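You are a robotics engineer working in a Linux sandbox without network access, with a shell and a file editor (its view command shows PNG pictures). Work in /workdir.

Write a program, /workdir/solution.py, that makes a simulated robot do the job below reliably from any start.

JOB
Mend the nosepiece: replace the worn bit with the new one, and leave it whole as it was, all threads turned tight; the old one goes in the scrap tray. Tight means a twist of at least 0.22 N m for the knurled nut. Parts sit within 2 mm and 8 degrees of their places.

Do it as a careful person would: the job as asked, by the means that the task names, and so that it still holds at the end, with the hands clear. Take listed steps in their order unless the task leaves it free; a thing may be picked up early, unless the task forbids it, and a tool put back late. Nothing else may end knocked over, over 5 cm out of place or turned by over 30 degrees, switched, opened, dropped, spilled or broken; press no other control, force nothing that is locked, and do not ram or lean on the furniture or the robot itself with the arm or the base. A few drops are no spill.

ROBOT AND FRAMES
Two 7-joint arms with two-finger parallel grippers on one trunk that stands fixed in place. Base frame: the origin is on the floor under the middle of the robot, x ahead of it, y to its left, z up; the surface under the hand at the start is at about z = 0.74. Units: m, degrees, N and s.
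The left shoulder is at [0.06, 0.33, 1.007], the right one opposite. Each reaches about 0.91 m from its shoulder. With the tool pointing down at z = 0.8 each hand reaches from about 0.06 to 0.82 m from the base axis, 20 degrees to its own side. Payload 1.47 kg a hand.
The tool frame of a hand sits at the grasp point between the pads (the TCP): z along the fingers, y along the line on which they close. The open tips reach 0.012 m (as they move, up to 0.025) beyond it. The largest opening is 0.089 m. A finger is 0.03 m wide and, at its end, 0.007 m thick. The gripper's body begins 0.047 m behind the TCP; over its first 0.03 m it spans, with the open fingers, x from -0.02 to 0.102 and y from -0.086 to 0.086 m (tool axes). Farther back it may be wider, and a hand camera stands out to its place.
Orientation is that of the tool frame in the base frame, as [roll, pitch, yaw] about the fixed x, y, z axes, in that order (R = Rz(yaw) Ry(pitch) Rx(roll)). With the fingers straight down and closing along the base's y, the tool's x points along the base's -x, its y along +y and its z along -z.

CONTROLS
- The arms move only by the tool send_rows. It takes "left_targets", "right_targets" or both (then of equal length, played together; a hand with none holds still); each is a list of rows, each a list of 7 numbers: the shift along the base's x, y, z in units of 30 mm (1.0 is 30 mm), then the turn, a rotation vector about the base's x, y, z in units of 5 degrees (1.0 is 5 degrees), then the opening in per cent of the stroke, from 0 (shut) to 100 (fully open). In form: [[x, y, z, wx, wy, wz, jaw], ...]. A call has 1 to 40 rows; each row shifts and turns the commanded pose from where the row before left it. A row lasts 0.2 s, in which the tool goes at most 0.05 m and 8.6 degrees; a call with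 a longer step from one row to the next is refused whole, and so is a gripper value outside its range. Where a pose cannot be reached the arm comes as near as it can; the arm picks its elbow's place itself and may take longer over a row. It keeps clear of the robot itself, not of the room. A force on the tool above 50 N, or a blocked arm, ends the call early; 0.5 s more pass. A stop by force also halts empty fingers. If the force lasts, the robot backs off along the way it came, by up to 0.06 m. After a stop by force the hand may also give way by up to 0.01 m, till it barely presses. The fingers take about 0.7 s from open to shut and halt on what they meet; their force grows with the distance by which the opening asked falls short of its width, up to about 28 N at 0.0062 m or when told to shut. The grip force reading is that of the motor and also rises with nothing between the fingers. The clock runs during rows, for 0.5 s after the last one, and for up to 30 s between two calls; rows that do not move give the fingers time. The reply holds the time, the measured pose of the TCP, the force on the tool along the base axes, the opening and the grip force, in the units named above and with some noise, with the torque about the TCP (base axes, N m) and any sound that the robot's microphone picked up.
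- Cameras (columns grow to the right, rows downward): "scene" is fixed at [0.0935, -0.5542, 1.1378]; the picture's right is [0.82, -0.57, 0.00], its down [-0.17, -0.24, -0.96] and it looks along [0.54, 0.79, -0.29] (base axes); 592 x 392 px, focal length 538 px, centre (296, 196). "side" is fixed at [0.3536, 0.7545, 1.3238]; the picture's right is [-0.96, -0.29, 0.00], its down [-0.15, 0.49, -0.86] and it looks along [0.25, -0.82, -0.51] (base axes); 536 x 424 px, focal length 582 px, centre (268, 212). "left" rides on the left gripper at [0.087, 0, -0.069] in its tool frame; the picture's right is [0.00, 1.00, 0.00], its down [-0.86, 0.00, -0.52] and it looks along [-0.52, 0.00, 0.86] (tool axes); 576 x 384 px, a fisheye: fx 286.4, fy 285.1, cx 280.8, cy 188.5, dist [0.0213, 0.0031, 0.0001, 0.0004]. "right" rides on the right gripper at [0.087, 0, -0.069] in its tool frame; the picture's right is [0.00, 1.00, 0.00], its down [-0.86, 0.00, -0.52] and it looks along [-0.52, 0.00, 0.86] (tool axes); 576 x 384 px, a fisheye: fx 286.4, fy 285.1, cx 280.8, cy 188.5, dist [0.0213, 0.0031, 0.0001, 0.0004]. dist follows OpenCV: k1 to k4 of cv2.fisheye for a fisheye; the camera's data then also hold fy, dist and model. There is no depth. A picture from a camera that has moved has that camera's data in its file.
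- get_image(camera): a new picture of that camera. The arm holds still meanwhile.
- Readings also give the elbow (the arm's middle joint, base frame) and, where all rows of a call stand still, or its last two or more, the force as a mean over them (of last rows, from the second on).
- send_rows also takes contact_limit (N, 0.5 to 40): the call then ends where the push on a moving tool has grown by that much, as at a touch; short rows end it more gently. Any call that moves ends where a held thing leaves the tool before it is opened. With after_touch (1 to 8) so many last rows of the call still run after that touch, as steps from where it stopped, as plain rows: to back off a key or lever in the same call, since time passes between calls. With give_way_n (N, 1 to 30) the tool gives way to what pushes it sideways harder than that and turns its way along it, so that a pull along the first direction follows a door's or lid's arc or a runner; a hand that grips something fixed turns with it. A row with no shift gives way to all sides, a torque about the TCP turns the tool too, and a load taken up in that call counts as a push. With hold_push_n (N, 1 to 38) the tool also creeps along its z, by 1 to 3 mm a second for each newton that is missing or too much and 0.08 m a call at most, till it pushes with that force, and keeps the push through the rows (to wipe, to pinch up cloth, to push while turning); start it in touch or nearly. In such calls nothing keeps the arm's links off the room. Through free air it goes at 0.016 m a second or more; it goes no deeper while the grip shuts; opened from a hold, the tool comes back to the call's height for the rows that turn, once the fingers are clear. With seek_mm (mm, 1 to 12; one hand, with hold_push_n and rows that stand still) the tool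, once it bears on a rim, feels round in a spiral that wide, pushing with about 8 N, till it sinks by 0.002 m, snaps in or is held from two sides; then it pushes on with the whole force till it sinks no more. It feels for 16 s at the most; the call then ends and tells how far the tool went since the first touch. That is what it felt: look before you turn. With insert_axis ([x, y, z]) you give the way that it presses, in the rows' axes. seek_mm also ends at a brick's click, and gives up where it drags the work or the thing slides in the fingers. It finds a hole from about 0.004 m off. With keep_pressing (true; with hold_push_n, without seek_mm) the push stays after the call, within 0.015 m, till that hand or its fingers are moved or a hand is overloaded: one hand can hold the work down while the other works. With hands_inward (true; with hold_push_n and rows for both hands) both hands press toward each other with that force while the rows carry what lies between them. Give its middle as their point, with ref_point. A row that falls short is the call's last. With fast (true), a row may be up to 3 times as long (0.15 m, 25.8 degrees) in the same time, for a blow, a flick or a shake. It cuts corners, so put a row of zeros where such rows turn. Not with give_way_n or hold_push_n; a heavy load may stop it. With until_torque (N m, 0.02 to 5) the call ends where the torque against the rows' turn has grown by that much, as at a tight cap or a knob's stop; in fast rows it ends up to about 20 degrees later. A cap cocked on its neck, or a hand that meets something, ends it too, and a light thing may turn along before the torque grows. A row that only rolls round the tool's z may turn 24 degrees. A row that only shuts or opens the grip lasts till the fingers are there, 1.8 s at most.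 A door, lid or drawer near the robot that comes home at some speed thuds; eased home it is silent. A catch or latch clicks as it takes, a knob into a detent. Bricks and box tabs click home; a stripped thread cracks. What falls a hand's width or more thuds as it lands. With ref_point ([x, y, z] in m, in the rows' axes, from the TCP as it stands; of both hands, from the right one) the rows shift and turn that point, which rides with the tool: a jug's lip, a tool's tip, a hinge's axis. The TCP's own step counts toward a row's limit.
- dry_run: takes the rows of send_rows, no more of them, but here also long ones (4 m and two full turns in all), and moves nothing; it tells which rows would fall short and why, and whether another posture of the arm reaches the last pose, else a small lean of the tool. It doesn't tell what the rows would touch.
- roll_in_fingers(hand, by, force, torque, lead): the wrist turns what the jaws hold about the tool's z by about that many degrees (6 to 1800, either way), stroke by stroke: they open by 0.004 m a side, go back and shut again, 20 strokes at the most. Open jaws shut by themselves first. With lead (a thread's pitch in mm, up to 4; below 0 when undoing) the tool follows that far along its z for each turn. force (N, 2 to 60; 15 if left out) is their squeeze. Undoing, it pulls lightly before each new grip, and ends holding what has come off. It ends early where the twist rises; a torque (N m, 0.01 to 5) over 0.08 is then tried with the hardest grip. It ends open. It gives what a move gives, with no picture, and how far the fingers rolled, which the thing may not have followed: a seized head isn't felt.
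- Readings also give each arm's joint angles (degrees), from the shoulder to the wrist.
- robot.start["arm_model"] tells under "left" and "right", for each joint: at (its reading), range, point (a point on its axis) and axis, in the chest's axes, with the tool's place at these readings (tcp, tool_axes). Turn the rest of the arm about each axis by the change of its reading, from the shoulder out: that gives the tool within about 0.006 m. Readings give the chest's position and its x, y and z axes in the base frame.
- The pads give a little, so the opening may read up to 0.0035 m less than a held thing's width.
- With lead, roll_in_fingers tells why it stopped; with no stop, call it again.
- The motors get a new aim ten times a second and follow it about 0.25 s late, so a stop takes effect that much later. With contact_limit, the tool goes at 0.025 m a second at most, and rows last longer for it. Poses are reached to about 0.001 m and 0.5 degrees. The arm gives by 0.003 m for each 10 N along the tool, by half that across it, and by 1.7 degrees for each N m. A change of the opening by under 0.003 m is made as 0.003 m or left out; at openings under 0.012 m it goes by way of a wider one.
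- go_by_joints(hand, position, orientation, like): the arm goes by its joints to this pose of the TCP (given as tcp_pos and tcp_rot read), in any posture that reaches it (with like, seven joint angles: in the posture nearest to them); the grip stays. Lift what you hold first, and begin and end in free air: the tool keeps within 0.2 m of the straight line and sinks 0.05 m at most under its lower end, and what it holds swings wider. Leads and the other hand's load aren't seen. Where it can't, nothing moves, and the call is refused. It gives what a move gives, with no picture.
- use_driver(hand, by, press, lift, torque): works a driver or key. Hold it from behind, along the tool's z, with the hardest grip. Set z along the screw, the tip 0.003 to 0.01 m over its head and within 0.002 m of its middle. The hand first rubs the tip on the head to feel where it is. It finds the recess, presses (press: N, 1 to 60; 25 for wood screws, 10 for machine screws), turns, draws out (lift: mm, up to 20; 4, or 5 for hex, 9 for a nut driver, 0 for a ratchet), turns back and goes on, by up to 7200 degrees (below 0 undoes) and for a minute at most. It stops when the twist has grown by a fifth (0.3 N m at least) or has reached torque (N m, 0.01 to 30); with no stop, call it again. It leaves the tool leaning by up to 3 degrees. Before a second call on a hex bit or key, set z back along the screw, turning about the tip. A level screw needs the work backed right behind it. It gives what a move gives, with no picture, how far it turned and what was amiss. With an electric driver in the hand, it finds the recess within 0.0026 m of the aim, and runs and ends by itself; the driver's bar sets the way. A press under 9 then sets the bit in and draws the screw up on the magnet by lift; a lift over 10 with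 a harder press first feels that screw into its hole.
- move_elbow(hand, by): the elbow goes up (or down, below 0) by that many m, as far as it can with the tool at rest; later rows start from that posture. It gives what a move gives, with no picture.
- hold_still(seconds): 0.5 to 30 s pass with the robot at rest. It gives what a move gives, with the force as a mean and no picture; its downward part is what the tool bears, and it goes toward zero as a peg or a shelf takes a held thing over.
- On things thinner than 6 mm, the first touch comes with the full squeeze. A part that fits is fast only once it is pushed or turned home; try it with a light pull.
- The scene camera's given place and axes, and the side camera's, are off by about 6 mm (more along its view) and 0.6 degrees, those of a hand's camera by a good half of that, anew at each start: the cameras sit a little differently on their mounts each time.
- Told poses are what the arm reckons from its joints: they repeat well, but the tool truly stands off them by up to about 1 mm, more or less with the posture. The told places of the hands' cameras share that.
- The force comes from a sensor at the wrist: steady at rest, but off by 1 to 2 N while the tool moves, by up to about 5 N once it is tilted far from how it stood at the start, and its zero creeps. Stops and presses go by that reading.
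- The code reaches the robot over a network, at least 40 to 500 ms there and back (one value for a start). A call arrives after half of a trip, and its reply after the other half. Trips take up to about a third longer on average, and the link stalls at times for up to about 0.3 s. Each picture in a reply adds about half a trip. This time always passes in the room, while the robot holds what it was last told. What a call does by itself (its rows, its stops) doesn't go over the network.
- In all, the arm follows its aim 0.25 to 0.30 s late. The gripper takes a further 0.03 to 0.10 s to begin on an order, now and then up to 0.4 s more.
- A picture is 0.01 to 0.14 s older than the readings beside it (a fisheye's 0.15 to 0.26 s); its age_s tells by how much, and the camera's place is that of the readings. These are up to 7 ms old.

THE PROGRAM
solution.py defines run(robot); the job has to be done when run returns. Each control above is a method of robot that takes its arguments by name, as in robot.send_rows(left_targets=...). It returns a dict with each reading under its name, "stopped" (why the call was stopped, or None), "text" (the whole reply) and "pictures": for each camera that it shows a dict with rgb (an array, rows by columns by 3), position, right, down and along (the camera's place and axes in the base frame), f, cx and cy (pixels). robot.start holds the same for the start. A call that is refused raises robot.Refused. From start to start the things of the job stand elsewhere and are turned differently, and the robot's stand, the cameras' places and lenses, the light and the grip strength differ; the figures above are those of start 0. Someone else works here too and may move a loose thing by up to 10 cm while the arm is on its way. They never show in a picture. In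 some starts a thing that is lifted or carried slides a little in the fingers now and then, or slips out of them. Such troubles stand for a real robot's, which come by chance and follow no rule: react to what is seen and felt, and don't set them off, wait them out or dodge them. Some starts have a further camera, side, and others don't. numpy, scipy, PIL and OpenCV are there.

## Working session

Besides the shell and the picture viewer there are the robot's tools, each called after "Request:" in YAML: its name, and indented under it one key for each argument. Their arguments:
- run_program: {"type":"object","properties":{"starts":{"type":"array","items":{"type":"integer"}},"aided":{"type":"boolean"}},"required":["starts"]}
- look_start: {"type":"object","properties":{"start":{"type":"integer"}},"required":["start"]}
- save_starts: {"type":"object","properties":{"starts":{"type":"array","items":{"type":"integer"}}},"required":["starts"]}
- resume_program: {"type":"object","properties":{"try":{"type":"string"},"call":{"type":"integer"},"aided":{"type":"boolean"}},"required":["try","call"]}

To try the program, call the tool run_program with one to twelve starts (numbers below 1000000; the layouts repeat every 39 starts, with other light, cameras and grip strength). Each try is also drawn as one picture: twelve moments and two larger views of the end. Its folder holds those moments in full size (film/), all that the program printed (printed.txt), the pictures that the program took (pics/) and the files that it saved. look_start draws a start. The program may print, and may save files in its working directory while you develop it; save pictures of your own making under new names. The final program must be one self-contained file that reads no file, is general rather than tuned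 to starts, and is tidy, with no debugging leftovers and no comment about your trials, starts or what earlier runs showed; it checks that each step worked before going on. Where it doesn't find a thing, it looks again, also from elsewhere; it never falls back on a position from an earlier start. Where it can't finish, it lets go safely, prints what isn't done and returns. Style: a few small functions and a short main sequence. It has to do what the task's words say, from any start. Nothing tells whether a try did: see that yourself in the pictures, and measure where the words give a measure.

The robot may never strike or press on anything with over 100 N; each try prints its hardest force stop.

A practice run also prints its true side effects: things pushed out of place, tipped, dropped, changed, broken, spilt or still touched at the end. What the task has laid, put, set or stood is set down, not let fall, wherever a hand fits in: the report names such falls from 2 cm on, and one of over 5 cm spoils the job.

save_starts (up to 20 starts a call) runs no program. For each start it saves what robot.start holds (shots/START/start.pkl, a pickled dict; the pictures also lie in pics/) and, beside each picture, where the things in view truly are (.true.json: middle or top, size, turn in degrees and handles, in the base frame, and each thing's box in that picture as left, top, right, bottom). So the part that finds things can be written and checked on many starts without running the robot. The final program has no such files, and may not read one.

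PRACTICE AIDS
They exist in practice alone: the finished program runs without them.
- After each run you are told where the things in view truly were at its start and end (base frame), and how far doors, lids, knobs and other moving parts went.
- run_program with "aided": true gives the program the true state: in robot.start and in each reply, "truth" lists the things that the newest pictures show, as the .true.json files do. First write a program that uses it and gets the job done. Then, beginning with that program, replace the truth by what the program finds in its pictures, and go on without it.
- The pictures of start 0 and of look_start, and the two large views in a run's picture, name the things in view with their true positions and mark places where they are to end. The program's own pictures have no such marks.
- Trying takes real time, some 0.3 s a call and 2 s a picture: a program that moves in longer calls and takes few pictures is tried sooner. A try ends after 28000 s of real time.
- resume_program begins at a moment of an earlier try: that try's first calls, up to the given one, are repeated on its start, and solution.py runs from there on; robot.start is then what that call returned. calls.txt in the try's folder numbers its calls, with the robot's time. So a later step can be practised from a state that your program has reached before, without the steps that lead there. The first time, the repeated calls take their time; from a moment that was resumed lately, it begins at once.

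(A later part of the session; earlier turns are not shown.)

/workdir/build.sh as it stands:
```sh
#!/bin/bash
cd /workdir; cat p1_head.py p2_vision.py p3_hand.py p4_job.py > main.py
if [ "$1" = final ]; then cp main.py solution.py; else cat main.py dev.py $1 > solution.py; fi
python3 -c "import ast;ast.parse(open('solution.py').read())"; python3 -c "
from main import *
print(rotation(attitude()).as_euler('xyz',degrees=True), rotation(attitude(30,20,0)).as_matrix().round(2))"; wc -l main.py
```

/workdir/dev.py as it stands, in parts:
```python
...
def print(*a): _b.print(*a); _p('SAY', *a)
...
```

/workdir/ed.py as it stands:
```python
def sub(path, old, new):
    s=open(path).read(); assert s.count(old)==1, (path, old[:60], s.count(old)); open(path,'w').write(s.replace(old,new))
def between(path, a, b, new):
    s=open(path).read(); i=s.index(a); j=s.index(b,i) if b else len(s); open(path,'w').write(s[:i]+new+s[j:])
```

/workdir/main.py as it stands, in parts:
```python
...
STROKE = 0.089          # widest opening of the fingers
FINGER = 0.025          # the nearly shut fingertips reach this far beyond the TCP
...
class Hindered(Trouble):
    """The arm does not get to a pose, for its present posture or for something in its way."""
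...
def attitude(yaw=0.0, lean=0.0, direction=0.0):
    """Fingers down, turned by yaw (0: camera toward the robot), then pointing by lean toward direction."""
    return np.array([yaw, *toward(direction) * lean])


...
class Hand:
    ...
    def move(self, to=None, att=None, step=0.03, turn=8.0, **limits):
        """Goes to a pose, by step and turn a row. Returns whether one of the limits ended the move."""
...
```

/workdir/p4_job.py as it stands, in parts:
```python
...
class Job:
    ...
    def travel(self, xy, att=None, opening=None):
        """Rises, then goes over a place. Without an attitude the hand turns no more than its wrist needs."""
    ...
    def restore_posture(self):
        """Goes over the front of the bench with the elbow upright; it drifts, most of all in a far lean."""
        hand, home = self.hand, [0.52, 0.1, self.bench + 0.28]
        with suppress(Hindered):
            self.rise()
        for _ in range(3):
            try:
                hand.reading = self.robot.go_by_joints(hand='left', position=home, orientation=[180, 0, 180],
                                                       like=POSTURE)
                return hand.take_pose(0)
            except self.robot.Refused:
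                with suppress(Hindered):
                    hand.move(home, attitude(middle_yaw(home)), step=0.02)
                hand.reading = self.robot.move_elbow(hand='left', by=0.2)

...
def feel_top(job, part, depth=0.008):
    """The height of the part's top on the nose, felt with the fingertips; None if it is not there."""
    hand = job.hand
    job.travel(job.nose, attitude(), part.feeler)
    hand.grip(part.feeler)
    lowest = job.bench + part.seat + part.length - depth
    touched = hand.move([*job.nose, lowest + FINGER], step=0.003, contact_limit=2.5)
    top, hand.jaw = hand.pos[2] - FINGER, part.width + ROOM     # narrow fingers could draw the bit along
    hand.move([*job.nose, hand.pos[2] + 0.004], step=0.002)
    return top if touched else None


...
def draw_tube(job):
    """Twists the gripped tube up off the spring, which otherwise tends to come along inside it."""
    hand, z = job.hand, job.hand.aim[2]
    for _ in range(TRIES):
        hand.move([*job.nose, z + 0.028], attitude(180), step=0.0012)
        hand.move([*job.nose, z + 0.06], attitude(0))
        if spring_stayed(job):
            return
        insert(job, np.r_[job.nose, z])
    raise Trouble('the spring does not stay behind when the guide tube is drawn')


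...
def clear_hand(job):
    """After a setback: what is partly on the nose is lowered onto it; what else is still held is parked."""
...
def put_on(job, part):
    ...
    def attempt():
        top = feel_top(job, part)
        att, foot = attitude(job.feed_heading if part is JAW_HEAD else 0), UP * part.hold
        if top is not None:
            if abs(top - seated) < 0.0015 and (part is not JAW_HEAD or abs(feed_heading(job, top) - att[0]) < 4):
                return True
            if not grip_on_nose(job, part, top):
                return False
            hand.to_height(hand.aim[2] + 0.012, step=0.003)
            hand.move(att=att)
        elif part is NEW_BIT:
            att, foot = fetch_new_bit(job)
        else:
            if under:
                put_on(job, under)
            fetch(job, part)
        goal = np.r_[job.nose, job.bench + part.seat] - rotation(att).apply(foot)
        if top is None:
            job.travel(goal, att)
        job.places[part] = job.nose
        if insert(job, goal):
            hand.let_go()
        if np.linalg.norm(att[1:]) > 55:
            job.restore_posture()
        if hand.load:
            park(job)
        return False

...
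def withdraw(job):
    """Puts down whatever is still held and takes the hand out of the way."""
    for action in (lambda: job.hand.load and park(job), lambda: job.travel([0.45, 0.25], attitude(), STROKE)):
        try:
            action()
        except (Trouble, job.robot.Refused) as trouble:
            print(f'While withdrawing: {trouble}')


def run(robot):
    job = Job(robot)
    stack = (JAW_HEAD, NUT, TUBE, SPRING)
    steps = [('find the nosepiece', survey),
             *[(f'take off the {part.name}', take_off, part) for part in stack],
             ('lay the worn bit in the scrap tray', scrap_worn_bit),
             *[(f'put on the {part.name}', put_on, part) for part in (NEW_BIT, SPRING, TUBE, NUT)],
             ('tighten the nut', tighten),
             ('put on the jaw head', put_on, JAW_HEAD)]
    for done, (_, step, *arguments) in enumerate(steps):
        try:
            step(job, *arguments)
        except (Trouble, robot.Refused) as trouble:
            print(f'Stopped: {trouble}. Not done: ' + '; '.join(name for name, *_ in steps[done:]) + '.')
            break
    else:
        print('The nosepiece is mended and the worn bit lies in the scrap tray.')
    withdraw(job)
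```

```bash
cd /workdir; n=$(grep -n "stops so far: 1" runs/042_start161/log.txt | head -1 | cut -d: -f1); sed -n "$((n-12)),$((n+16))p" runs/042_start161/log.txt | tr -s ' '| cut -c1-330; tail -12 runs/042_start161/log.txt | tr -s ' '| cut -c1-200
```

```text
 #121 210.7 1r [0.6825, 0.1044, 0.9587] [ 0.1 0. -0.1] F [0.0, -0.3, 0.1] Tz -0.02 op 0.0084 0.1 J 19 42 0 
 #122 216.7 27r contact_limit=2.5 [0.6825, 0.1034, 0.8865] [ 0.1 0. -0.1] F [0.0, 0.1, 1.2] Tz 0.0 op 0.0084 0.0 J 19 43 1 ["stopped in row 27 (left hand): the force on the tool changed by as much as was asked; the commanded pose now lies on the row's line, as far along as the tool go"]
 #123 217.9 3r [0.6828, 0.1042, 0.8907] [ 0.1 0. -0.1] F [0.2, 0.1, 0.5] Tz -0.01 op 0.0344 0.1 J 19 43 1 
 < feel_top 0.8614999999999999 
 > come_down [0.6828 0.1041 0.8505] [0. 0. 0.] 0.0347
 #124 218.7 1r [0.6828, 0.1041, 0.8905] [ 0.1 0. -0.1] F [0.2, 0.0, -0.1] Tz -0.01 op 0.0344 0.0 J 19 43 1 
 #125 221.5 11r contact_limit=3 [0.6831, 0.1037, 0.8503] [-0.4 -0.3 0.3] F [-0.1, 0.0, 0.1] Tz 0.0 op 0.0344 0.0 J 18 45 1 
 < come_down True 
 > close_on guide tube 0.0187 0.0217
 #126 222.6 1r [0.683, 0.1043, 0.8507] [-0.4 -0.3 0.4] F [-0.5, 1.4, 0.5] Tz 0.0 op 0.0189 27.9 J 18 45 1 
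 < close_on True 
 > draw_tube
 #127 228.3 24r [0.683, 0.1045, 0.8773] [172.9 -0.1 0.2] F [-3.8, 1.4, -4.4] Tz -0.08 op 0.0128 27.3 J 37 47 -29 ['stops so far: 1, the hardest at 50 N', 'stopped in row 24 (left hand): the force on the tool passed its limit at 50 N (the readings are from after the stop); the commanded pose is now the measured one']
 ! draw_tube Slipped('the guide tube slipped')
SAY Trying again: the guide tube slipped.
 #128 229.2 1r [0.6829, 0.1045, 0.8773] [172.8 0.2 0.2] F [2.5, -1.2, -0.1] Tz 0.03 op 0.0128 28.5 J 37 46 -29 ['stops so far: 1, the hardest at 50 N']
 #129 230.2 17r contact_limit=2.5 [0.6828, 0.1045, 0.8773] [172.7 0.3 0.2] F [2.3, -1.5, -1.6] Tz -0.01 op 0.0128 28.5 J 37 46 -28 ['stops so far: 1, the hardest at 50 N', "stopped in row 2 (left hand): the force on the tool changed by as much as was asked; the commanded pose now lies on the row's line, as far along as the tool 
 #130 231.2 1r [0.6811, 0.1055, 0.8772] [172.7 -0.4 0.2] F [0.2, -0.1, 0.4] Tz -0.02 op 0.0292 0.1 J 37 46 -28 ['stops so far: 1, the hardest at 50 N']
 #131 233.0 5r [0.6811, 0.1053, 0.9591] [172.8 -0.2 0.2] F [0.1, 0.2, 0.1] Tz -0.01 op 0.0292 0.1 J 35 44 -28 ['stops so far: 1, the hardest at 50 N']
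 #132 236.9 joints [0.5196, 0.1005, 1.0192] [ 0. -0.1 -0.3] F [0.2, -0.1, 0.5] Tz 0.0 op 0.0292 0.1 J 27 6 0 ['stops so far: 1, the hardest at 50 N']
[27.2, 6.9, -0.8, 100.1, 0.4, 73.0, -153.7]
 > feel_top guide tube
 #133 238.7 6r [0.6831, 0.104, 0.9592] [0.1 0.1 0.1] F [0.5, 0.0, 0.8] Tz -0.01 op 0.008 0.0 J 20 42 -1 ['stops so far: 1, the hardest at 50 N']
 #134 239.5 1r [0.6828, 0.1042, 0.9588] [0.1 0.2 0.1] F [0.3, -0.2, 0.7] Tz -0.01 op 0.008 0.0 J 20 42 -1 ['stops so far: 1, the hardest at 50 N']
 #135 245.5 28r contact_limit=2.5 [0.6833, 0.1035, 0.8868] [0.1 0.2 0.2] F [0.0, 0.2, 1.2] Tz 0.0 op 0.008 0.1 J 20 43 0 ['stops so far: 1, the hardest at 50 N', "stopped in row 27 (left hand): the force on the tool changed by as much as was asked; the commanded pose now lies on the row's line, as far along as the tool go"]
 #136 246.7 3r [0.6825, 0.104, 0.8907] [0.1 0.2 0.2] F [0.0, 0.1, 0.2] Tz -0.01 op 0.034 0.0 J 20 42 0 ['stops so far: 1, the hardest at 50 N']
 < feel_top 0.8618 
 > come_down [0.6828 0.1041 0.8508] [0. 0. 0.] 0.0347
 #137 247.5 1r [0.6825, 0.104, 0.8909] [0.1 0.2 0.2] F [0.2, 0.0, 0.2] Tz -0.01 op 0.034 0.0 J 20 42 0 ['stops so far: 1, the hardest at 50 N']
 #335 698.1 24r [0.683, 0.1045, 0.8767] [179.6 0.2 0.1] F [-0.8, 0.2, -9.3] Tz -0.05 op 0.0128 28.8 J 38 47 -29 ['stops so far: 5, the hardest at 50 N']
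 ! draw_tube Slipped('the guide tube slipped')
SAY Trying again: the guide tube slipped.
 ! take_off Trouble('the guide tube could not be put in its place')
SAY Stopped: the guide tube could not be put in its place. Not done: take off the guide tube; take off the return spring; lay the worn bit in the scrap tray; put on the new bit; put on the return spri
 > withdraw
 > free_spot [0.5528 0.2441]
 #336 699.7 9r [0.6831, 0.1045, 0.92] [179.6 0.2 0.2] F [0.0, 0.2, -0.2] Tz 0.01 op 0.0 20.5 J 37 45 -29 ['stops so far: 5, the hardest at 50 N', 'stopped in row 5 (left hand): the held thing left the
 ! free_spot Slipped('the guide tube slipped')
SAY While withdrawing: the guide tube slipped
 #337 701.2 4r [0.683, 0.1044, 0.9587] [179.6 0.1 0.2] F [0.0, 0.5, -0.4] Tz 0.0 op 0.0 20.3 J 35 45 -29 ['stops so far: 5, the hardest at 50 N']
SAY While withdrawing: the guide tube slipped
```

```bash
cd /workdir; python3 - <<'E'
from ed import *
sub('p4_job.py',"""    touched = hand.move([*job.nose, lowest + FINGER], step=0.003, contact_limit=2.5)
""","""    hand.move([*job.nose, lowest - 0.004 + FINGER], step=0.003, contact_limit=2.5)
""")
sub('p4_job.py',"return top if touched else None","return top if top > lowest else None")
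sub('p4_job.py',"""        hand.move([*job.nose, z + 0.028], attitude(180), step=0.0012)
""","""        if hand.move([*job.nose, z + 0.028], attitude(180), step=0.0012, contact_limit=10):
            raise Hindered('the guide tube sticks')
""")
between('p4_job.py',"    for action in (lambda","""

def run(robot)""","""    for _ in range(3):
        try:
            clear_hand(job)
            return job.travel([0.45, 0.25], attitude(), STROKE)
        except (Trouble, job.robot.Refused) as trouble:
            print(f'While withdrawing: {trouble}.')
""")
E
./build.sh >/dev/null; grep -h -A7 "> feel_top knurled nut" runs/04[0-2]*/log.txt | grep "< feel_top" | awk '{print $3=="None"?"None":int(($3-0.74)*1000)}' | sort | uniq -c;  for p in "return spring" "guide tube" "jaw head" "worn bit" "new bit"; do echo $p; grep -h -A7 "> feel_top $p" runs/04[0-2]*/log.txt | grep "< feel_top" | awk '{print $3=="None"?"None":int(($3-0.74)*1000)}' | sort | uniq -c | tr -s ' \n' ' '; echo; done
```

```text
      1 114
      4 81
     40 82
     14 83
      1 84
      6 86
     18 87
      5 88
     45 None
return spring
 25 89 65 90 15 91 53 None 
guide tube
 59 121 58 122 6 123 56 None 
jaw head
 20 151 60 152 13 153 56 None 
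worn bit
 10 136 21 137 2 138 24 None 
new bit
 23 136 41 137 13 138 51 None 
```

Request:
run_program:
  starts: [161,163,164,165,166,167,168,169,170,171,172,173]
  aided: true

```text
start 161: the program ran to its end; ended at 906 s after 488 calls; force stops 0; side effects: none; picture: runs/043_start161/film.png
truly, at the start (base frame, m): new bit middle [0.691, -0.021, 0.789], turned -91.0 degrees; guide tube middle [0.683, 0.105, 0.835], turned -90.0 degrees; knurled nut middle [0.683, 0.105, 0.814], turned -90.0 degrees; jaw head middle [0.691, 0.105, 0.872], turned -90.0 degrees; scrap tray top [0.593, -0.095, 0.744], turned -90.0 degrees; scrap tray middle [0.593, -0.095, 0.754], turned -90.0 degrees; kitting board middle [0.691, -0.046, 0.749], turned -91.0 degrees
truly, at the end (base frame, m): new bit middle [0.683, 0.105, 0.837], turned -82.0 degrees; guide tube middle [0.683, 0.104, 0.835], turned -104.0 degrees; knurled nut middle [0.683, 0.105, 0.814], turned -123.0 degrees; jaw head middle [0.691, 0.104, 0.871], turned -91.0 degrees; worn bit middle [0.593, -0.093, 0.748], turned 30.0 degrees; scrap tray top [0.593, -0.095, 0.744], turned -90.0 degrees; kitting board middle [0.683, 0.295, 0.748], turned -90.0 degrees; scrap tray middle [0.593, -0.095, 0.754], turned -90.0 degrees; kitting board middle [0.691, -0.046, 0.749], turned -91.0 degrees
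The nut is tightened with 0.40 N m.
The nosepiece is mended and the worn bit lies in the scrap tray.

start 163: the program ran to its end; ended at 1017 s after 485 calls; force stops 0; side effects: none; picture: runs/043_start163/film.png
truly, at the start (base frame, m): new bit middle [0.658, -0.058, 0.789], turned -93.0 degrees; guide tube middle [0.633, 0.105, 0.835], turned -90.0 degrees; knurled nut middle [0.633, 0.105, 0.814], turned -90.0 degrees; jaw head middle [0.641, 0.105, 0.872], turned -90.0 degrees; scrap tray top [0.543, -0.095, 0.744], turned -90.0 degrees; scrap tray middle [0.543, -0.095, 0.754], turned -90.0 degrees; kitting board middle [0.656, -0.083, 0.749], turned -93.0 degrees
truly, at the end (base frame, m): new bit middle [0.633, 0.105, 0.837], turned -82.0 degrees; guide tube middle [0.633, 0.105, 0.835], turned -105.0 degrees; knurled nut middle [0.633, 0.105, 0.814], turned 69.0 degrees; jaw head middle [0.641, 0.105, 0.872], turned -90.0 degrees; worn bit middle [0.541, -0.092, 0.748], turned 30.0 degrees; scrap tray top [0.543, -0.095, 0.744], turned -90.0 degrees; kitting board middle [0.633, 0.295, 0.748], turned -90.0 degrees; scrap tray middle [0.543, -0.095, 0.754], turned -90.0 degrees; leaflet middle [0.865, 0.214, 0.873], turned -93.0 degrees; kitting board middle [0.656, -0.083, 0.749], turned -93.0 degrees
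Trying again: the jaw head slipped.
The nut is tightened with 0.38 N m.
The nosepiece is mended and the worn bit lies in the scrap tray.

start 164: the program ran to its end; ended at 889 s after 446 calls; force stops 0; side effects: none; picture: runs/043_start164/film.png
truly, at the start (base frame, m): new bit middle [0.648, -0.123, 0.789], turned -80.0 degrees; guide tube middle [0.633, 0.005, 0.835], turned -90.0 degrees; knurled nut middle [0.633, 0.005, 0.814], turned -90.0 degrees; jaw head middle [0.641, 0.005, 0.872], turned -90.0 degrees; scrap tray top [0.543, -0.195, 0.744], turned -90.0 degrees; kitting board middle [0.633, 0.195, 0.748], turned -90.0 degrees; scrap tray middle [0.543, -0.195, 0.754], turned -90.0 degrees
truly, at the end (base frame, m): new bit middle [0.633, 0.005, 0.837], turned -72.0 degrees; guide tube middle [0.633, 0.006, 0.835], turned -110.0 degrees; knurled nut middle [0.633, 0.005, 0.814], turned -119.0 degrees; jaw head middle [0.641, 0.005, 0.872], turned -92.0 degrees; worn bit middle [0.542, -0.195, 0.748], turned 30.0 degrees; scrap tray top [0.543, -0.195, 0.744], turned -90.0 degrees; kitting board middle [0.633, 0.195, 0.748], turned -90.0 degrees
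The nut is tightened with 0.39 N m.
The nosepiece is mended and the worn bit lies in the scrap tray.

start 165: the program ran to its end; ended at 904 s after 502 calls; force stops 0; side effects: none; picture: runs/043_start165/film.png
truly, at the start (base frame, m): new bit middle [0.683, -0.049, 0.789], turned -92.0 degrees; guide tube middle [0.633, 0.105, 0.835], turned -90.0 degrees; knurled nut middle [0.633, 0.105, 0.814], turned -90.0 degrees; jaw head middle [0.641, 0.105, 0.872], turned -90.0 degrees; scrap tray top [0.543, -0.095, 0.744], turned -90.0 degrees; scrap tray middle [0.543, -0.095, 0.754], turned -90.0 degrees; kitting board middle [0.633, 0.295, 0.748], turned -90.0 degrees
truly, at the end (base frame, m): new bit middle [0.633, 0.105, 0.837], turned -82.0 degrees; guide tube middle [0.633, 0.105, 0.835], turned -111.0 degrees; knurled nut middle [0.633, 0.105, 0.814], turned -121.0 degrees; jaw head middle [0.641, 0.105, 0.871], turned -89.0 degrees; worn bit middle [0.54, -0.093, 0.748], turned 30.0 degrees; scrap tray top [0.543, -0.095, 0.744], turned -90.0 degrees; kitting board middle [0.633, 0.295, 0.748], turned -90.0 degrees; scrap tray middle [0.543, -0.095, 0.754], turned -90.0 degrees; leaflet middle [0.878, 0.194, 0.873], turned -96.0 degrees
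Trying again: the return spring slipped.
The nut is tightened with 0.37 N m.
The nosepiece is mended and the worn bit lies in the scrap tray.

start 166: the program ran to its end; ended at 817 s after 416 calls; force stops 0; side effects: none; picture: runs/043_start166/film.png
truly, at the start (base frame, m): new bit middle [0.72, 0.086, 0.789], turned -68.0 degrees; guide tube middle [0.683, 0.205, 0.835], turned -90.0 degrees; knurled nut middle [0.683, 0.205, 0.814], turned -90.0 degrees; jaw head middle [0.691, 0.205, 0.872], turned -90.0 degrees; scrap tray top [0.593, 0.005, 0.744], turned -90.0 degrees; scrap tray middle [0.593, 0.005, 0.754], turned -90.0 degrees; kitting board middle [0.729, 0.063, 0.749], turned -68.0 degrees
truly, at the end (base frame, m): new bit middle [0.683, 0.205, 0.837], turned -59.0 degrees; guide tube middle [0.683, 0.205, 0.835], turned -92.0 degrees; knurled nut middle [0.683, 0.205, 0.814], turned -110.0 degrees; jaw head middle [0.691, 0.205, 0.871], turned -92.0 degrees; worn bit middle [0.592, 0.007, 0.748], turned 30.0 degrees; scrap tray top [0.593, 0.005, 0.744], turned -90.0 degrees; kitting board middle [0.683, 0.395, 0.748], turned -90.0 degrees; scrap tray middle [0.593, 0.005, 0.754], turned -90.0 degrees; kitting board middle [0.729, 0.063, 0.749], turned -68.0 degrees
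The nut is tightened with 0.41 N m.
The nosepiece is mended and the worn bit lies in the scrap tray.

start 167: the program ran to its end; ended at 1057 s after 490 calls; force stops 0; side effects: none; picture: runs/043_start167/film.png
truly, at the start (base frame, m): new bit middle [0.676, 0.002, 0.789], turned -72.0 degrees; guide tube middle [0.633, 0.155, 0.835], turned -90.0 degrees; knurled nut middle [0.633, 0.155, 0.814], turned -90.0 degrees; jaw head middle [0.641, 0.155, 0.872], turned -90.0 degrees; scrap tray top [0.543, -0.045, 0.744], turned -90.0 degrees; scrap tray middle [0.543, -0.045, 0.754], turned -90.0 degrees; kitting board middle [0.684, -0.021, 0.749], turned -72.0 degrees
truly, at the end (base frame, m): new bit middle [0.633, 0.155, 0.837], turned -61.0 degrees; guide tube middle [0.633, 0.155, 0.835], turned -97.0 degrees; knurled nut middle [0.633, 0.155, 0.814], turned -113.0 degrees; jaw head middle [0.641, 0.155, 0.871], turned -91.0 degrees; worn bit middle [0.539, -0.043, 0.748], turned 30.0 degrees; scrap tray top [0.543, -0.045, 0.744], turned -90.0 degrees; kitting board middle [0.633, 0.345, 0.748], turned -90.0 degrees; scrap tray middle [0.543, -0.045, 0.754], turned -90.0 degrees; leaflet middle [0.823, 0.289, 0.873], turned -88.0 degrees; kitting board middle [0.684, -0.021, 0.749], turned -72.0 degrees
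Trying again: the return spring slipped.
The nut is tightened with 0.42 N m.
The nosepiece is mended and the worn bit lies in the scrap tray.

start 168: the program ran to its end; ended at 950 s after 478 calls; force stops 0; side effects: none; picture: runs/043_start168/film.png
truly, at the start (base frame, m): new bit middle [0.732, -0.065, 0.789], turned -91.0 degrees; guide tube middle [0.683, 0.105, 0.835], turned -90.0 degrees; knurled nut middle [0.683, 0.105, 0.814], turned -90.0 degrees; jaw head middle [0.691, 0.105, 0.872], turned -90.0 degrees; scrap tray top [0.593, -0.095, 0.744], turned -90.0 degrees; scrap tray middle [0.593, -0.095, 0.754], turned -90.0 degrees; kitting board middle [0.683, 0.295, 0.748], turned -90.0 degrees
truly, at the end (base frame, m): new bit middle [0.683, 0.105, 0.837], turned -82.0 degrees; guide tube middle [0.683, 0.105, 0.835], turned -104.0 degrees; knurled nut middle [0.683, 0.105, 0.814], turned -135.0 degrees; jaw head middle [0.691, 0.105, 0.872], turned -93.0 degrees; worn bit middle [0.589, -0.092, 0.748], turned 29.0 degrees; scrap tray top [0.593, -0.095, 0.744], turned -90.0 degrees; kitting board middle [0.683, 0.295, 0.748], turned -90.0 degrees; scrap tray middle [0.593, -0.095, 0.754], turned -90.0 degrees
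Trying again: the knurled nut slipped.
The nut is tightened with 0.38 N m.
The nosepiece is mended and the worn bit lies in the scrap tray.

start 169: the program ran to its end; ended at 839 s after 458 calls; force stops 0; side effects: none; picture: runs/043_start169/film.png
truly, at the start (base frame, m): new bit middle [0.681, -0.046, 0.789], turned -68.0 degrees; guide tube middle [0.633, 0.055, 0.835], turned -90.0 degrees; knurled nut middle [0.633, 0.055, 0.814], turned -90.0 degrees; jaw head middle [0.641, 0.055, 0.872], turned -90.0 degrees; scrap tray top [0.543, -0.145, 0.744], turned -90.0 degrees; scrap tray middle [0.543, -0.145, 0.754], turned -90.0 degrees; kitting board middle [0.69, -0.07, 0.749], turned -68.0 degrees
truly, at the end (base frame, m): guide tube middle [0.633, 0.055, 0.835], turned -107.0 degrees; knurled nut middle [0.633, 0.055, 0.814], turned -119.0 degrees; jaw head middle [0.641, 0.054, 0.872], turned -92.0 degrees; worn bit middle [0.539, -0.142, 0.748], turned 30.0 degrees; scrap tray top [0.543, -0.145, 0.744], turned -90.0 degrees; kitting board middle [0.633, 0.245, 0.748], turned -90.0 degrees
The nut is tightened with 0.42 N m.
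The nosepiece is mended and the worn bit lies in the scrap tray.

start 170: the program ran to its end; ended at 1038 s after 496 calls; force stops 0; side effects: none; picture: runs/043_start170/film.png
truly, at the start (base frame, m): new bit middle [0.657, -0.139, 0.789], turned -81.0 degrees; guide tube middle [0.633, 0.005, 0.835], turned -90.0 degrees; knurled nut middle [0.633, 0.005, 0.814], turned -90.0 degrees; jaw head middle [0.641, 0.005, 0.872], turned -90.0 degrees; scrap tray top [0.543, -0.195, 0.744], turned -90.0 degrees; scrap tray middle [0.543, -0.195, 0.754], turned -90.0 degrees
truly, at the end (base frame, m): new bit middle [0.633, 0.005, 0.837], turned -73.0 degrees; guide tube middle [0.633, 0.005, 0.835], turned -104.0 degrees; knurled nut middle [0.633, 0.005, 0.814], turned -118.0 degrees; jaw head middle [0.641, 0.005, 0.872], turned -90.0 degrees; worn bit middle [0.543, -0.193, 0.748], turned 30.0 degrees; scrap tray top [0.543, -0.195, 0.744], turned -90.0 degrees; kitting board middle [0.633, 0.195, 0.748], turned -90.0 degrees
Trying again: the jaw head slipped.
The nut is tightened with 0.37 N m.
The nosepiece is mended and the worn bit lies in the scrap tray.

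start 171: the program ran to its end; ended at 832 s after 426 calls; force stops 0; side effects: none; picture: runs/043_start171/film.png
truly, at the start (base frame, m): new bit middle [0.677, -0.106, 0.789], turned -100.0 degrees; guide tube middle [0.633, 0.055, 0.835], turned -90.0 degrees; knurled nut middle [0.633, 0.055, 0.814], turned -90.0 degrees; jaw head middle [0.641, 0.055, 0.872], turned -90.0 degrees; scrap tray top [0.543, -0.145, 0.744], turned -90.0 degrees; scrap tray middle [0.543, -0.145, 0.754], turned -90.0 degrees; kitting board middle [0.673, -0.13, 0.749], turned -100.0 degrees
truly, at the end (base frame, m): new bit middle [0.633, 0.055, 0.837], turned -90.0 degrees; guide tube middle [0.633, 0.054, 0.835], turned -108.0 degrees; knurled nut middle [0.633, 0.055, 0.814], turned -117.0 degrees; jaw head middle [0.641, 0.054, 0.871], turned -90.0 degrees; worn bit middle [0.545, -0.141, 0.748], turned 21.0 degrees; scrap tray top [0.543, -0.145, 0.744], turned -90.0 degrees; kitting board middle [0.633, 0.245, 0.748], turned -90.0 degrees
The nut is tightened with 0.38 N m.
The nosepiece is mended and the worn bit lies in the scrap tray.

start 172: the program ran to its end; ended at 874 s after 431 calls; force stops 0; side effects: none; picture: runs/043_start172/film.png
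truly, at the start (base frame, m): new bit middle [0.676, -0.078, 0.789], turned -95.0 degrees; guide tube middle [0.633, 0.055, 0.835], turned -90.0 degrees; knurled nut middle [0.633, 0.055, 0.814], turned -90.0 degrees; jaw head middle [0.641, 0.055, 0.872], turned -90.0 degrees; scrap tray top [0.543, -0.145, 0.744], turned -90.0 degrees; scrap tray middle [0.543, -0.145, 0.754], turned -90.0 degrees; kitting board middle [0.633, 0.245, 0.748], turned -90.0 degrees; kitting board middle [0.674, -0.103, 0.749], turned -95.0 degrees
truly, at the end (base frame, m): new bit middle [0.633, 0.055, 0.837], turned -88.0 degrees; guide tube middle [0.633, 0.055, 0.835], turned -109.0 degrees; knurled nut middle [0.633, 0.055, 0.814], turned -119.0 degrees; jaw head middle [0.641, 0.054, 0.871], turned -95.0 degrees; worn bit middle [0.548, -0.138, 0.748], turned -135.0 degrees; scrap tray top [0.543, -0.145, 0.744], turned -90.0 degrees; kitting board middle [0.633, 0.245, 0.748], turned -90.0 degrees
The nut is tightened with 0.38 N m.
The nosepiece is mended and the worn bit lies in the scrap tray.

start 173: the program ran to its end; ended at 1001 s after 545 calls; force stops 0; side effects: none; picture: runs/043_start173/film.png
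truly, at the start (base frame, m): new bit middle [0.653, -0.102, 0.789], turned -76.0 degrees; guide tube middle [0.633, 0.055, 0.835], turned -90.0 degrees; knurled nut middle [0.633, 0.055, 0.814], turned -90.0 degrees; jaw head middle [0.641, 0.055, 0.872], turned -90.0 degrees; scrap tray top [0.543, -0.145, 0.744], turned -90.0 degrees; scrap tray middle [0.543, -0.145, 0.754], turned -90.0 degrees; kitting board middle [0.659, -0.126, 0.749], turned -76.0 degrees
truly, at the end (base frame, m): new bit middle [0.633, 0.055, 0.837], turned -58.0 degrees; guide tube middle [0.633, 0.054, 0.835], turned -105.0 degrees; knurled nut middle [0.633, 0.055, 0.814], turned -118.0 degrees; jaw head middle [0.641, 0.055, 0.871], turned -88.0 degrees; worn bit middle [0.535, -0.147, 0.748], turned 119.0 degrees; scrap tray top [0.543, -0.145, 0.744], turned -90.0 degrees; kitting board middle [0.633, 0.245, 0.748], turned -90.0 degrees; leaflet middle [0.84, 0.154, 0.873], turned -86.0 degrees
Trying again: the jaw head slipped.
Trying again: the return spring slipped.
The nut is tightened with 0.36 N m.
Trying again: the jaw head slipped.
The nosepiece is mended and the worn bit lies in the scrap tray.
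```

```bash
cd /workdir; grep -h "new bit \[" runs/043_start169/log.txt | tail -1 | cut -c1-200; grep -h -A7 "> feel_top new bit" runs/043_start169/log.txt | grep "< feel"; for s in 172 173; do awk '/> scrap_worn/{f=1} /> put_on new/{f=0} f' runs/043_start$s/log.txt | grep -E "^ *(>|<|LOCATE|SAY|!)" | tr -s ' ' | cut -c1-170; echo; done; for r in runs/04[23]*; do echo -n "$(basename $r) "; grep "< feed_heading" $r/log.txt | awk '{for(i=1;i<=NF;i++) if($i ~ /^y-?[0-9]/) y=substr($i,2); printf "%.1f/%s ", $3, y+90}'; echo; done
```

```text
LOCATE new bit 0.04 - m 0.59 [ 0.6803 -0.046   0.7865] [20.  0.  0.] err [-0.7 -0.  -2.5] new bit [0.681, -0.046, 0.789] y-68.0 t0 @360.4 0.4s
   < feel_top None 
   < feel_top 0.8775 
     < feel_top 0.8772 
 > scrap_worn_bit
 > feel_top worn bit
 < feel_top 0.8776999999999999 
 > come_down [0.6228 0.0547 0.849 ] [ 0. 45. 0.] 0.022
 < come_down True 
 > close_on worn bit 0.006 0.009000000000000001
 < close_on True 
 > find_tray
 < find_tray [ 0.5431 -0.1453] scrap tray [0.543, -0.145, 0.754] y-90.0 t0 @329.4
 > set_down [ 0.538 -0.1364]
 > find worn bit
LOCATE worn bit 0.04 - None err None worn bit [0.548, -0.138, 0.748] y-135.0 t93 @360.7 0.1s
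LOCATE worn bit 0.2 - m 0.28 [0.4999 0.0465 0.7572] [238. 63. 0.] err [-48.1 184.5 9.2] worn bit [0.548, -0.138, 0.748] y-135.0 t93 @360.7 0.3s
LOCATE worn bit 0.2 - m 0.00 [0.4904 0.0238 0.7475] [108. 90. 0.] err [-57.6 161.8 -0.5] worn bit [0.548, -0.138, 0.748] y-135.0 t93 @360.7 0.3s
LOCATE worn bit 0.04 S m 0.64 [ 0.5481 -0.1373 0.7494] [128. 96. 0.] err [0.1 0.7 1.4] worn bit [0.548, -0.138, 0.748] y-135.0 t93 @370.8 0.9s
 > find_tray
 < find_tray [ 0.5431 -0.1453] scrap tray [0.543, -0.145, 0.754] y-90.0 t0 @374.3

 > scrap_worn_bit
 > feel_top worn bit
 < feel_top 0.8772 
 > come_down [0.6209 0.0536 0.8485] [ 0. 45. 0.] 0.022
 < come_down True 
 > close_on worn bit 0.006 0.009000000000000001
 < close_on True 
 > find_tray
 < find_tray [ 0.5422 -0.1464] scrap tray [0.543, -0.145, 0.754] y-90.0 t0 @316.2
 > set_down [ 0.5371 -0.1375]
 > find worn bit
LOCATE worn bit 0.04 S m 0.63 [ 0.5337 -0.1481 0.7511] [117. 94. 0.] err [-1.3 -1.1 3.1] worn bit [0.535, -0.147, 0.748] y119.0 t93 @344.8 0.8s
 > find_tray
 < find_tray [ 0.5422 -0.1464] scrap tray [0.543, -0.145, 0.754] y-90.0 t0 @352.8

042_start126 -2.2/0 -3.0/0 -2.2/-2 
042_start133 -0.8/0 -2.2/0 -0.8/1 
042_start134 0.0/0 -0.8/0 0.0/1 
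042_start135 -0.8/0 -2.2/0 -3.8/-1 
042_start136 -3.0/0 -3.0/0 -3.8/-2 
042_start156 -0.8/0 0.0/0 -0.8/0 
042_start157 -1.5/0 -1.5/0 -4.5/-1 
042_start158 -0.8/0 -1.5/0 -3.0/-2 
042_start159 -2.2/0 -1.5/0 -5.2/-3 
042_start160 -1.5/0 -1.5/0 -3.0/-4 
042_start161 0.0/0 -0.8/0 
042_start162 -0.8/0 -0.8/0 -0.8/-2 
043_start161 -1.5/0 -1.5/0 -3.8/-1 
043_start163 0.8/0 0.8/0 -6.8/-6 -6.0/-6 0.0/0 
043_start164 -1.5/0 -2.2/0 -3.0/-2 
043_start165 -1.5/0 -1.5/0 -15.0/-13 -15.0/-13 -1.5/1 
043_start166 -0.8/0 -2.2/0 -2.2/-2 
043_start167 -1.5/0 -1.5/0 -1.5/-1 
043_start168 -2.2/0 -1.5/0 -4.5/-3 
043_start169 -3.0/0 -1.5/0 -7.5/-5 -6.8/-5 -3.8/-2 
043_start170 -1.5/0 -3.0/0 -1.5/0 
043_start171 -0.8/0 0.0/0 -3.0/0 
043_start172 -3.0/0 -3.8/0 -6.8/-5 
043_start173 0.0/0 -0.8/0 0.0/2 
```

```bash
cd /workdir; python3 - <<'E'
from ed import *
sub('p4_job.py',"att[0]) < 4):","att[0]) < 3.1):")
sub('p4_job.py',"att[0]) < 3.1):","att[0]) <= 3):")
E
./build.sh final; awk 'length>120{print FILENAME": "FNR": "length}' solution.py; python3 -m pyflakes solution.py 2>&1 | head; grep -n "truth\|open(\|pickle\|print(" solution.py
```

```text
[1.80000000e+02 1.27222187e-14 1.80000000e+02] [[-0.81 -0.47  0.34]
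 [-0.5   0.87  0.  ]
 [-0.3  -0.17 -0.94]]
1229 main.py
python3.13: No module named pyflakes
894:def bring_into_the_open(job, pose, views):
924:        bring_into_the_open(job, pose, views)
1032:    print(f'The nut is tightened with {twist:.2f} N m.')
1099:            print(f'Trying again: {setback}.')
1209:            print(f'While withdrawing: {trouble}.')
1225:            print(f'Stopped: {trouble}. Not done: ' + '; '.join(name for name, *_ in steps[done:]) + '.')
1228:        print('The nosepiece is mended and the worn bit lies in the scrap tray.')
```

Request:
run_program:
  starts: [20,21,22,23,24,25,26,27,28,29]

```text
start 20: the program ran to its end; ended at 920 s after 426 calls; force stops 0; side effects: none; picture: runs/044_start20/film.png
truly, at the start (base frame, m): new bit middle [0.752, -0.012, 0.789], turned -78.0 degrees; guide tube middle [0.683, 0.105, 0.835], turned -90.0 degrees; knurled nut middle [0.683, 0.105, 0.814], turned -90.0 degrees; jaw head middle [0.691, 0.105, 0.872], turned -90.0 degrees; scrap tray top [0.593, -0.095, 0.744], turned -90.0 degrees; scrap tray middle [0.593, -0.095, 0.754], turned -90.0 degrees; kitting board middle [0.683, 0.295, 0.748], turned -90.0 degrees
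truly, at the end (base frame, m): new bit middle [0.683, 0.105, 0.837], turned -71.0 degrees; guide tube middle [0.683, 0.105, 0.835], turned -102.0 degrees; knurled nut middle [0.683, 0.105, 0.814], turned -119.0 degrees; jaw head middle [0.691, 0.104, 0.872], turned -92.0 degrees; worn bit middle [0.589, -0.094, 0.748], turned 30.0 degrees; scrap tray top [0.593, -0.095, 0.744], turned -90.0 degrees; kitting board middle [0.683, 0.295, 0.748], turned -90.0 degrees; scrap tray middle [0.593, -0.095, 0.754], turned -90.0 degrees
The nut is tightened with 0.41 N m.
The nosepiece is mended and the worn bit lies in the scrap tray.

start 21: the program ran to its end; ended at 991 s after 530 calls; force stops 0; side effects: none; picture: runs/044_start21/film.png
truly, at the start (base frame, m): new bit middle [0.702, -0.049, 0.789], turned -98.0 degrees; guide tube middle [0.683, 0.105, 0.835], turned -90.0 degrees; knurled nut middle [0.683, 0.105, 0.814], turned -90.0 degrees; jaw head middle [0.691, 0.105, 0.872], turned -90.0 degrees; scrap tray top [0.593, -0.095, 0.744], turned -90.0 degrees; scrap tray middle [0.593, -0.095, 0.754], turned -90.0 degrees; kitting board middle [0.683, 0.295, 0.748], turned -90.0 degrees
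truly, at the end (base frame, m): new bit middle [0.683, 0.105, 0.837], turned -87.0 degrees; guide tube middle [0.683, 0.105, 0.835], turned -99.0 degrees; knurled nut middle [0.683, 0.105, 0.814], turned 119.0 degrees; jaw head middle [0.691, 0.105, 0.872], turned -92.0 degrees; worn bit middle [0.592, -0.092, 0.748], turned 30.0 degrees; scrap tray top [0.593, -0.095, 0.744], turned -90.0 degrees; kitting board middle [0.683, 0.295, 0.748], turned -90.0 degrees; scrap tray middle [0.593, -0.095, 0.754], turned -90.0 degrees
Trying again: the jaw head slipped.
Trying again: the knurled nut slipped.
The nut is tightened with 0.52 N m.
The nosepiece is mended and the worn bit lies in the scrap tray.

start 22: the program ran to its end; ended at 910 s after 490 calls; force stops 0; side effects: none; picture: runs/044_start22/film.png
truly, at the start (base frame, m): new bit middle [0.674, -0.061, 0.789], turned -105.0 degrees; guide tube middle [0.633, 0.105, 0.835], turned -90.0 degrees; knurled nut middle [0.633, 0.105, 0.814], turned -90.0 degrees; jaw head middle [0.641, 0.105, 0.872], turned -90.0 degrees; scrap tray top [0.543, -0.095, 0.744], turned -90.0 degrees; scrap tray middle [0.543, -0.095, 0.754], turned -90.0 degrees; kitting board middle [0.633, 0.295, 0.748], turned -90.0 degrees; kitting board middle [0.668, -0.085, 0.749], turned -105.0 degrees
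truly, at the end (base frame, m): new bit middle [0.633, 0.105, 0.837], turned -90.0 degrees; guide tube middle [0.633, 0.104, 0.835], turned -105.0 degrees; knurled nut middle [0.633, 0.105, 0.814], turned -122.0 degrees; jaw head middle [0.641, 0.104, 0.872], turned -92.0 degrees; worn bit middle [0.539, -0.094, 0.748], turned 31.0 degrees; scrap tray top [0.543, -0.095, 0.744], turned -90.0 degrees; kitting board middle [0.633, 0.295, 0.748], turned -90.0 degrees; scrap tray middle [0.543, -0.095, 0.754], turned -90.0 degrees
The nut is tightened with 0.42 N m.
The nosepiece is mended and the worn bit lies in the scrap tray.

start 23: the program ran to its end; ended at 885 s after 456 calls; force stops 0; side effects: none; picture: runs/044_start23/film.png
truly, at the start (base frame, m): new bit middle [0.643, 0.025, 0.789], turned -88.0 degrees; guide tube middle [0.633, 0.155, 0.835], turned -90.0 degrees; knurled nut middle [0.633, 0.155, 0.814], turned -90.0 degrees; jaw head middle [0.641, 0.155, 0.872], turned -90.0 degrees; scrap tray top [0.543, -0.045, 0.744], turned -90.0 degrees; scrap tray middle [0.543, -0.045, 0.754], turned -90.0 degrees; kitting board middle [0.644, 0.0, 0.749], turned -88.0 degrees; kitting board middle [0.633, 0.345, 0.748], turned -90.0 degrees
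truly, at the end (base frame, m): new bit middle [0.633, 0.155, 0.837], turned -78.0 degrees; guide tube middle [0.633, 0.154, 0.835], turned -98.0 degrees; knurled nut middle [0.633, 0.155, 0.814], turned -117.0 degrees; jaw head middle [0.641, 0.155, 0.871], turned -88.0 degrees; worn bit middle [0.542, -0.043, 0.748], turned 30.0 degrees; scrap tray top [0.543, -0.045, 0.744], turned -90.0 degrees; kitting board middle [0.633, 0.345, 0.748], turned -90.0 degrees; scrap tray middle [0.543, -0.045, 0.754], turned -90.0 degrees; kitting board middle [0.644, 0.0, 0.749], turned -88.0 degrees; leaflet middle [0.865, 0.259, 0.873], turned -77.0 degrees
The nut is tightened with 0.37 N m.
The nosepiece is mended and the worn bit lies in the scrap tray.

start 24: the program ran to its end; ended at 894 s after 452 calls; force stops 0; side effects: none; picture: runs/044_start24/film.png
truly, at the start (base frame, m): new bit middle [0.675, -0.018, 0.789], turned -106.0 degrees; guide tube middle [0.633, 0.105, 0.835], turned -90.0 degrees; knurled nut middle [0.633, 0.105, 0.814], turned -90.0 degrees; jaw head middle [0.641, 0.105, 0.872], turned -90.0 degrees; scrap tray top [0.543, -0.095, 0.744], turned -90.0 degrees; scrap tray middle [0.543, -0.095, 0.754], turned -90.0 degrees; kitting board middle [0.668, -0.042, 0.749], turned -106.0 degrees; kitting board middle [0.633, 0.295, 0.748], turned -90.0 degrees
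truly, at the end (base frame, m): new bit middle [0.633, 0.105, 0.837], turned -98.0 degrees; guide tube middle [0.633, 0.105, 0.835], turned -105.0 degrees; knurled nut middle [0.633, 0.105, 0.814], turned -121.0 degrees; jaw head middle [0.641, 0.105, 0.871], turned -90.0 degrees; worn bit middle [0.537, -0.097, 0.748], turned 39.0 degrees; scrap tray top [0.543, -0.095, 0.744], turned -90.0 degrees; kitting board middle [0.633, 0.295, 0.748], turned -90.0 degrees; scrap tray middle [0.543, -0.095, 0.754], turned -90.0 degrees; kitting board middle [0.668, -0.042, 0.749], turned -106.0 degrees
The nut is tightened with 0.39 N m.
The nosepiece is mended and the worn bit lies in the scrap tray.

start 25: the program ran to its end; ended at 868 s after 418 calls; force stops 0; side effects: none; picture: runs/044_start25/film.png
truly, at the start (base frame, m): new bit middle [0.667, 0.04, 0.789], turned -102.0 degrees; guide tube middle [0.633, 0.155, 0.835], turned -90.0 degrees; knurled nut middle [0.633, 0.155, 0.814], turned -90.0 degrees; jaw head middle [0.641, 0.155, 0.872], turned -90.0 degrees; scrap tray top [0.543, -0.045, 0.744], turned -90.0 degrees; kitting board middle [0.633, 0.345, 0.748], turned -90.0 degrees; scrap tray middle [0.543, -0.045, 0.754], turned -90.0 degrees
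truly, at the end (base frame, m): new bit middle [0.633, 0.155, 0.837], turned -94.0 degrees; guide tube middle [0.633, 0.155, 0.835], turned -99.0 degrees; knurled nut middle [0.633, 0.155, 0.814], turned -122.0 degrees; jaw head middle [0.641, 0.155, 0.872], turned -90.0 degrees; worn bit middle [0.541, -0.042, 0.748], turned 30.0 degrees; scrap tray top [0.543, -0.045, 0.744], turned -90.0 degrees; kitting board middle [0.633, 0.345, 0.748], turned -90.0 degrees; scrap tray middle [0.543, -0.045, 0.754], turned -90.0 degrees; kitting board middle [0.662, 0.015, 0.749], turned -102.0 degrees
The nut is tightened with 0.45 N m.
The nosepiece is mended and the worn bit lies in the scrap tray.

start 26: the program ran to its end; ended at 868 s after 430 calls; force stops 0; side effects: none; picture: runs/044_start26/film.png
truly, at the start (base frame, m): new bit middle [0.67, -0.117, 0.789], turned -89.0 degrees; guide tube middle [0.633, 0.055, 0.835], turned -90.0 degrees; knurled nut middle [0.633, 0.055, 0.814], turned -90.0 degrees; jaw head middle [0.641, 0.055, 0.872], turned -90.0 degrees; scrap tray top [0.543, -0.145, 0.744], turned -90.0 degrees; kitting board middle [0.633, 0.245, 0.748], turned -90.0 degrees; scrap tray middle [0.543, -0.145, 0.754], turned -90.0 degrees
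truly, at the end (base frame, m): new bit middle [0.633, 0.055, 0.837], turned -78.0 degrees; guide tube middle [0.633, 0.055, 0.835], turned -111.0 degrees; knurled nut middle [0.633, 0.055, 0.814], turned 62.0 degrees; jaw head middle [0.641, 0.054, 0.871], turned -94.0 degrees; worn bit middle [0.541, -0.142, 0.748], turned 30.0 degrees; scrap tray top [0.543, -0.145, 0.744], turned -90.0 degrees; kitting board middle [0.633, 0.245, 0.748], turned -90.0 degrees
The nut is tightened with 0.39 N m.
The nosepiece is mended and the worn bit lies in the scrap tray.

start 27: the program ran to its end; ended at 950 s after 500 calls; force stops 0; side effects: none; picture: runs/044_start27/film.png
truly, at the start (base frame, m): new bit middle [0.673, -0.077, 0.789], turned -96.0 degrees; guide tube middle [0.633, 0.055, 0.835], turned -90.0 degrees; knurled nut middle [0.633, 0.055, 0.814], turned -90.0 degrees; jaw head middle [0.641, 0.055, 0.872], turned -90.0 degrees; scrap tray top [0.543, -0.145, 0.744], turned -90.0 degrees; scrap tray middle [0.543, -0.145, 0.754], turned -90.0 degrees
truly, at the end (base frame, m): new bit middle [0.633, 0.055, 0.837], turned -89.0 degrees; guide tube middle [0.633, 0.055, 0.835], turned -109.0 degrees; knurled nut middle [0.633, 0.055, 0.814], turned 69.0 degrees; jaw head middle [0.641, 0.055, 0.871], turned -88.0 degrees; worn bit middle [0.542, -0.142, 0.748], turned 29.0 degrees; scrap tray top [0.543, -0.145, 0.744], turned -90.0 degrees; kitting board middle [0.633, 0.245, 0.748], turned -90.0 degrees; leaflet middle [0.854, 0.09, 0.873], turned -92.0 degrees
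The nut is tightened with 0.36 N m.
The nosepiece is mended and the worn bit lies in the scrap tray.

start 28: the program ran to its end; ended at 843 s after 419 calls; force stops 0; side effects: none; picture: runs/044_start28/film.png
truly, at the start (base frame, m): new bit middle [0.728, 0.037, 0.789], turned -99.0 degrees; guide tube middle [0.683, 0.155, 0.835], turned -90.0 degrees; knurled nut middle [0.683, 0.155, 0.814], turned -90.0 degrees; jaw head middle [0.691, 0.155, 0.872], turned -90.0 degrees; scrap tray top [0.593, -0.045, 0.744], turned -90.0 degrees; scrap tray middle [0.593, -0.045, 0.754], turned -90.0 degrees; kitting board middle [0.725, 0.012, 0.749], turned -99.0 degrees
truly, at the end (base frame, m): new bit middle [0.683, 0.155, 0.837], turned -76.0 degrees; guide tube middle [0.683, 0.154, 0.835], turned -104.0 degrees; knurled nut middle [0.683, 0.155, 0.814], turned -118.0 degrees; jaw head middle [0.691, 0.154, 0.871], turned -91.0 degrees; worn bit middle [0.592, -0.043, 0.748], turned 30.0 degrees; scrap tray top [0.593, -0.045, 0.744], turned -90.0 degrees; kitting board middle [0.683, 0.345, 0.748], turned -90.0 degrees; scrap tray middle [0.593, -0.045, 0.754], turned -90.0 degrees; kitting board middle [0.725, 0.012, 0.749], turned -99.0 degrees
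The nut is tightened with 0.36 N m.
The nosepiece is mended and the worn bit lies in the scrap tray.

start 29: the program ran to its end; ended at 961 s after 519 calls; force stops 0; side effects: none; picture: runs/044_start29/film.png
truly, at the start (base frame, m): new bit middle [0.659, -0.136, 0.789], turned -96.0 degrees; guide tube middle [0.633, 0.005, 0.835], turned -90.0 degrees; knurled nut middle [0.633, 0.005, 0.814], turned -90.0 degrees; jaw head middle [0.641, 0.005, 0.872], turned -90.0 degrees; scrap tray top [0.543, -0.195, 0.744], turned -90.0 degrees; scrap tray middle [0.543, -0.195, 0.754], turned -90.0 degrees; kitting board middle [0.656, -0.161, 0.749], turned -96.0 degrees
truly, at the end (base frame, m): new bit middle [0.633, 0.005, 0.837], turned -87.0 degrees; guide tube middle [0.633, 0.005, 0.835], turned -111.0 degrees; knurled nut middle [0.633, 0.005, 0.814], turned -139.0 degrees; jaw head middle [0.641, 0.005, 0.872], turned -90.0 degrees; worn bit middle [0.538, -0.197, 0.748], turned 34.0 degrees; scrap tray top [0.543, -0.195, 0.744], turned -90.0 degrees; kitting board middle [0.633, 0.195, 0.748], turned -90.0 degrees
The nut is tightened with 0.37 N m.
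The nosepiece is mended and the worn bit lies in the scrap tray.
```

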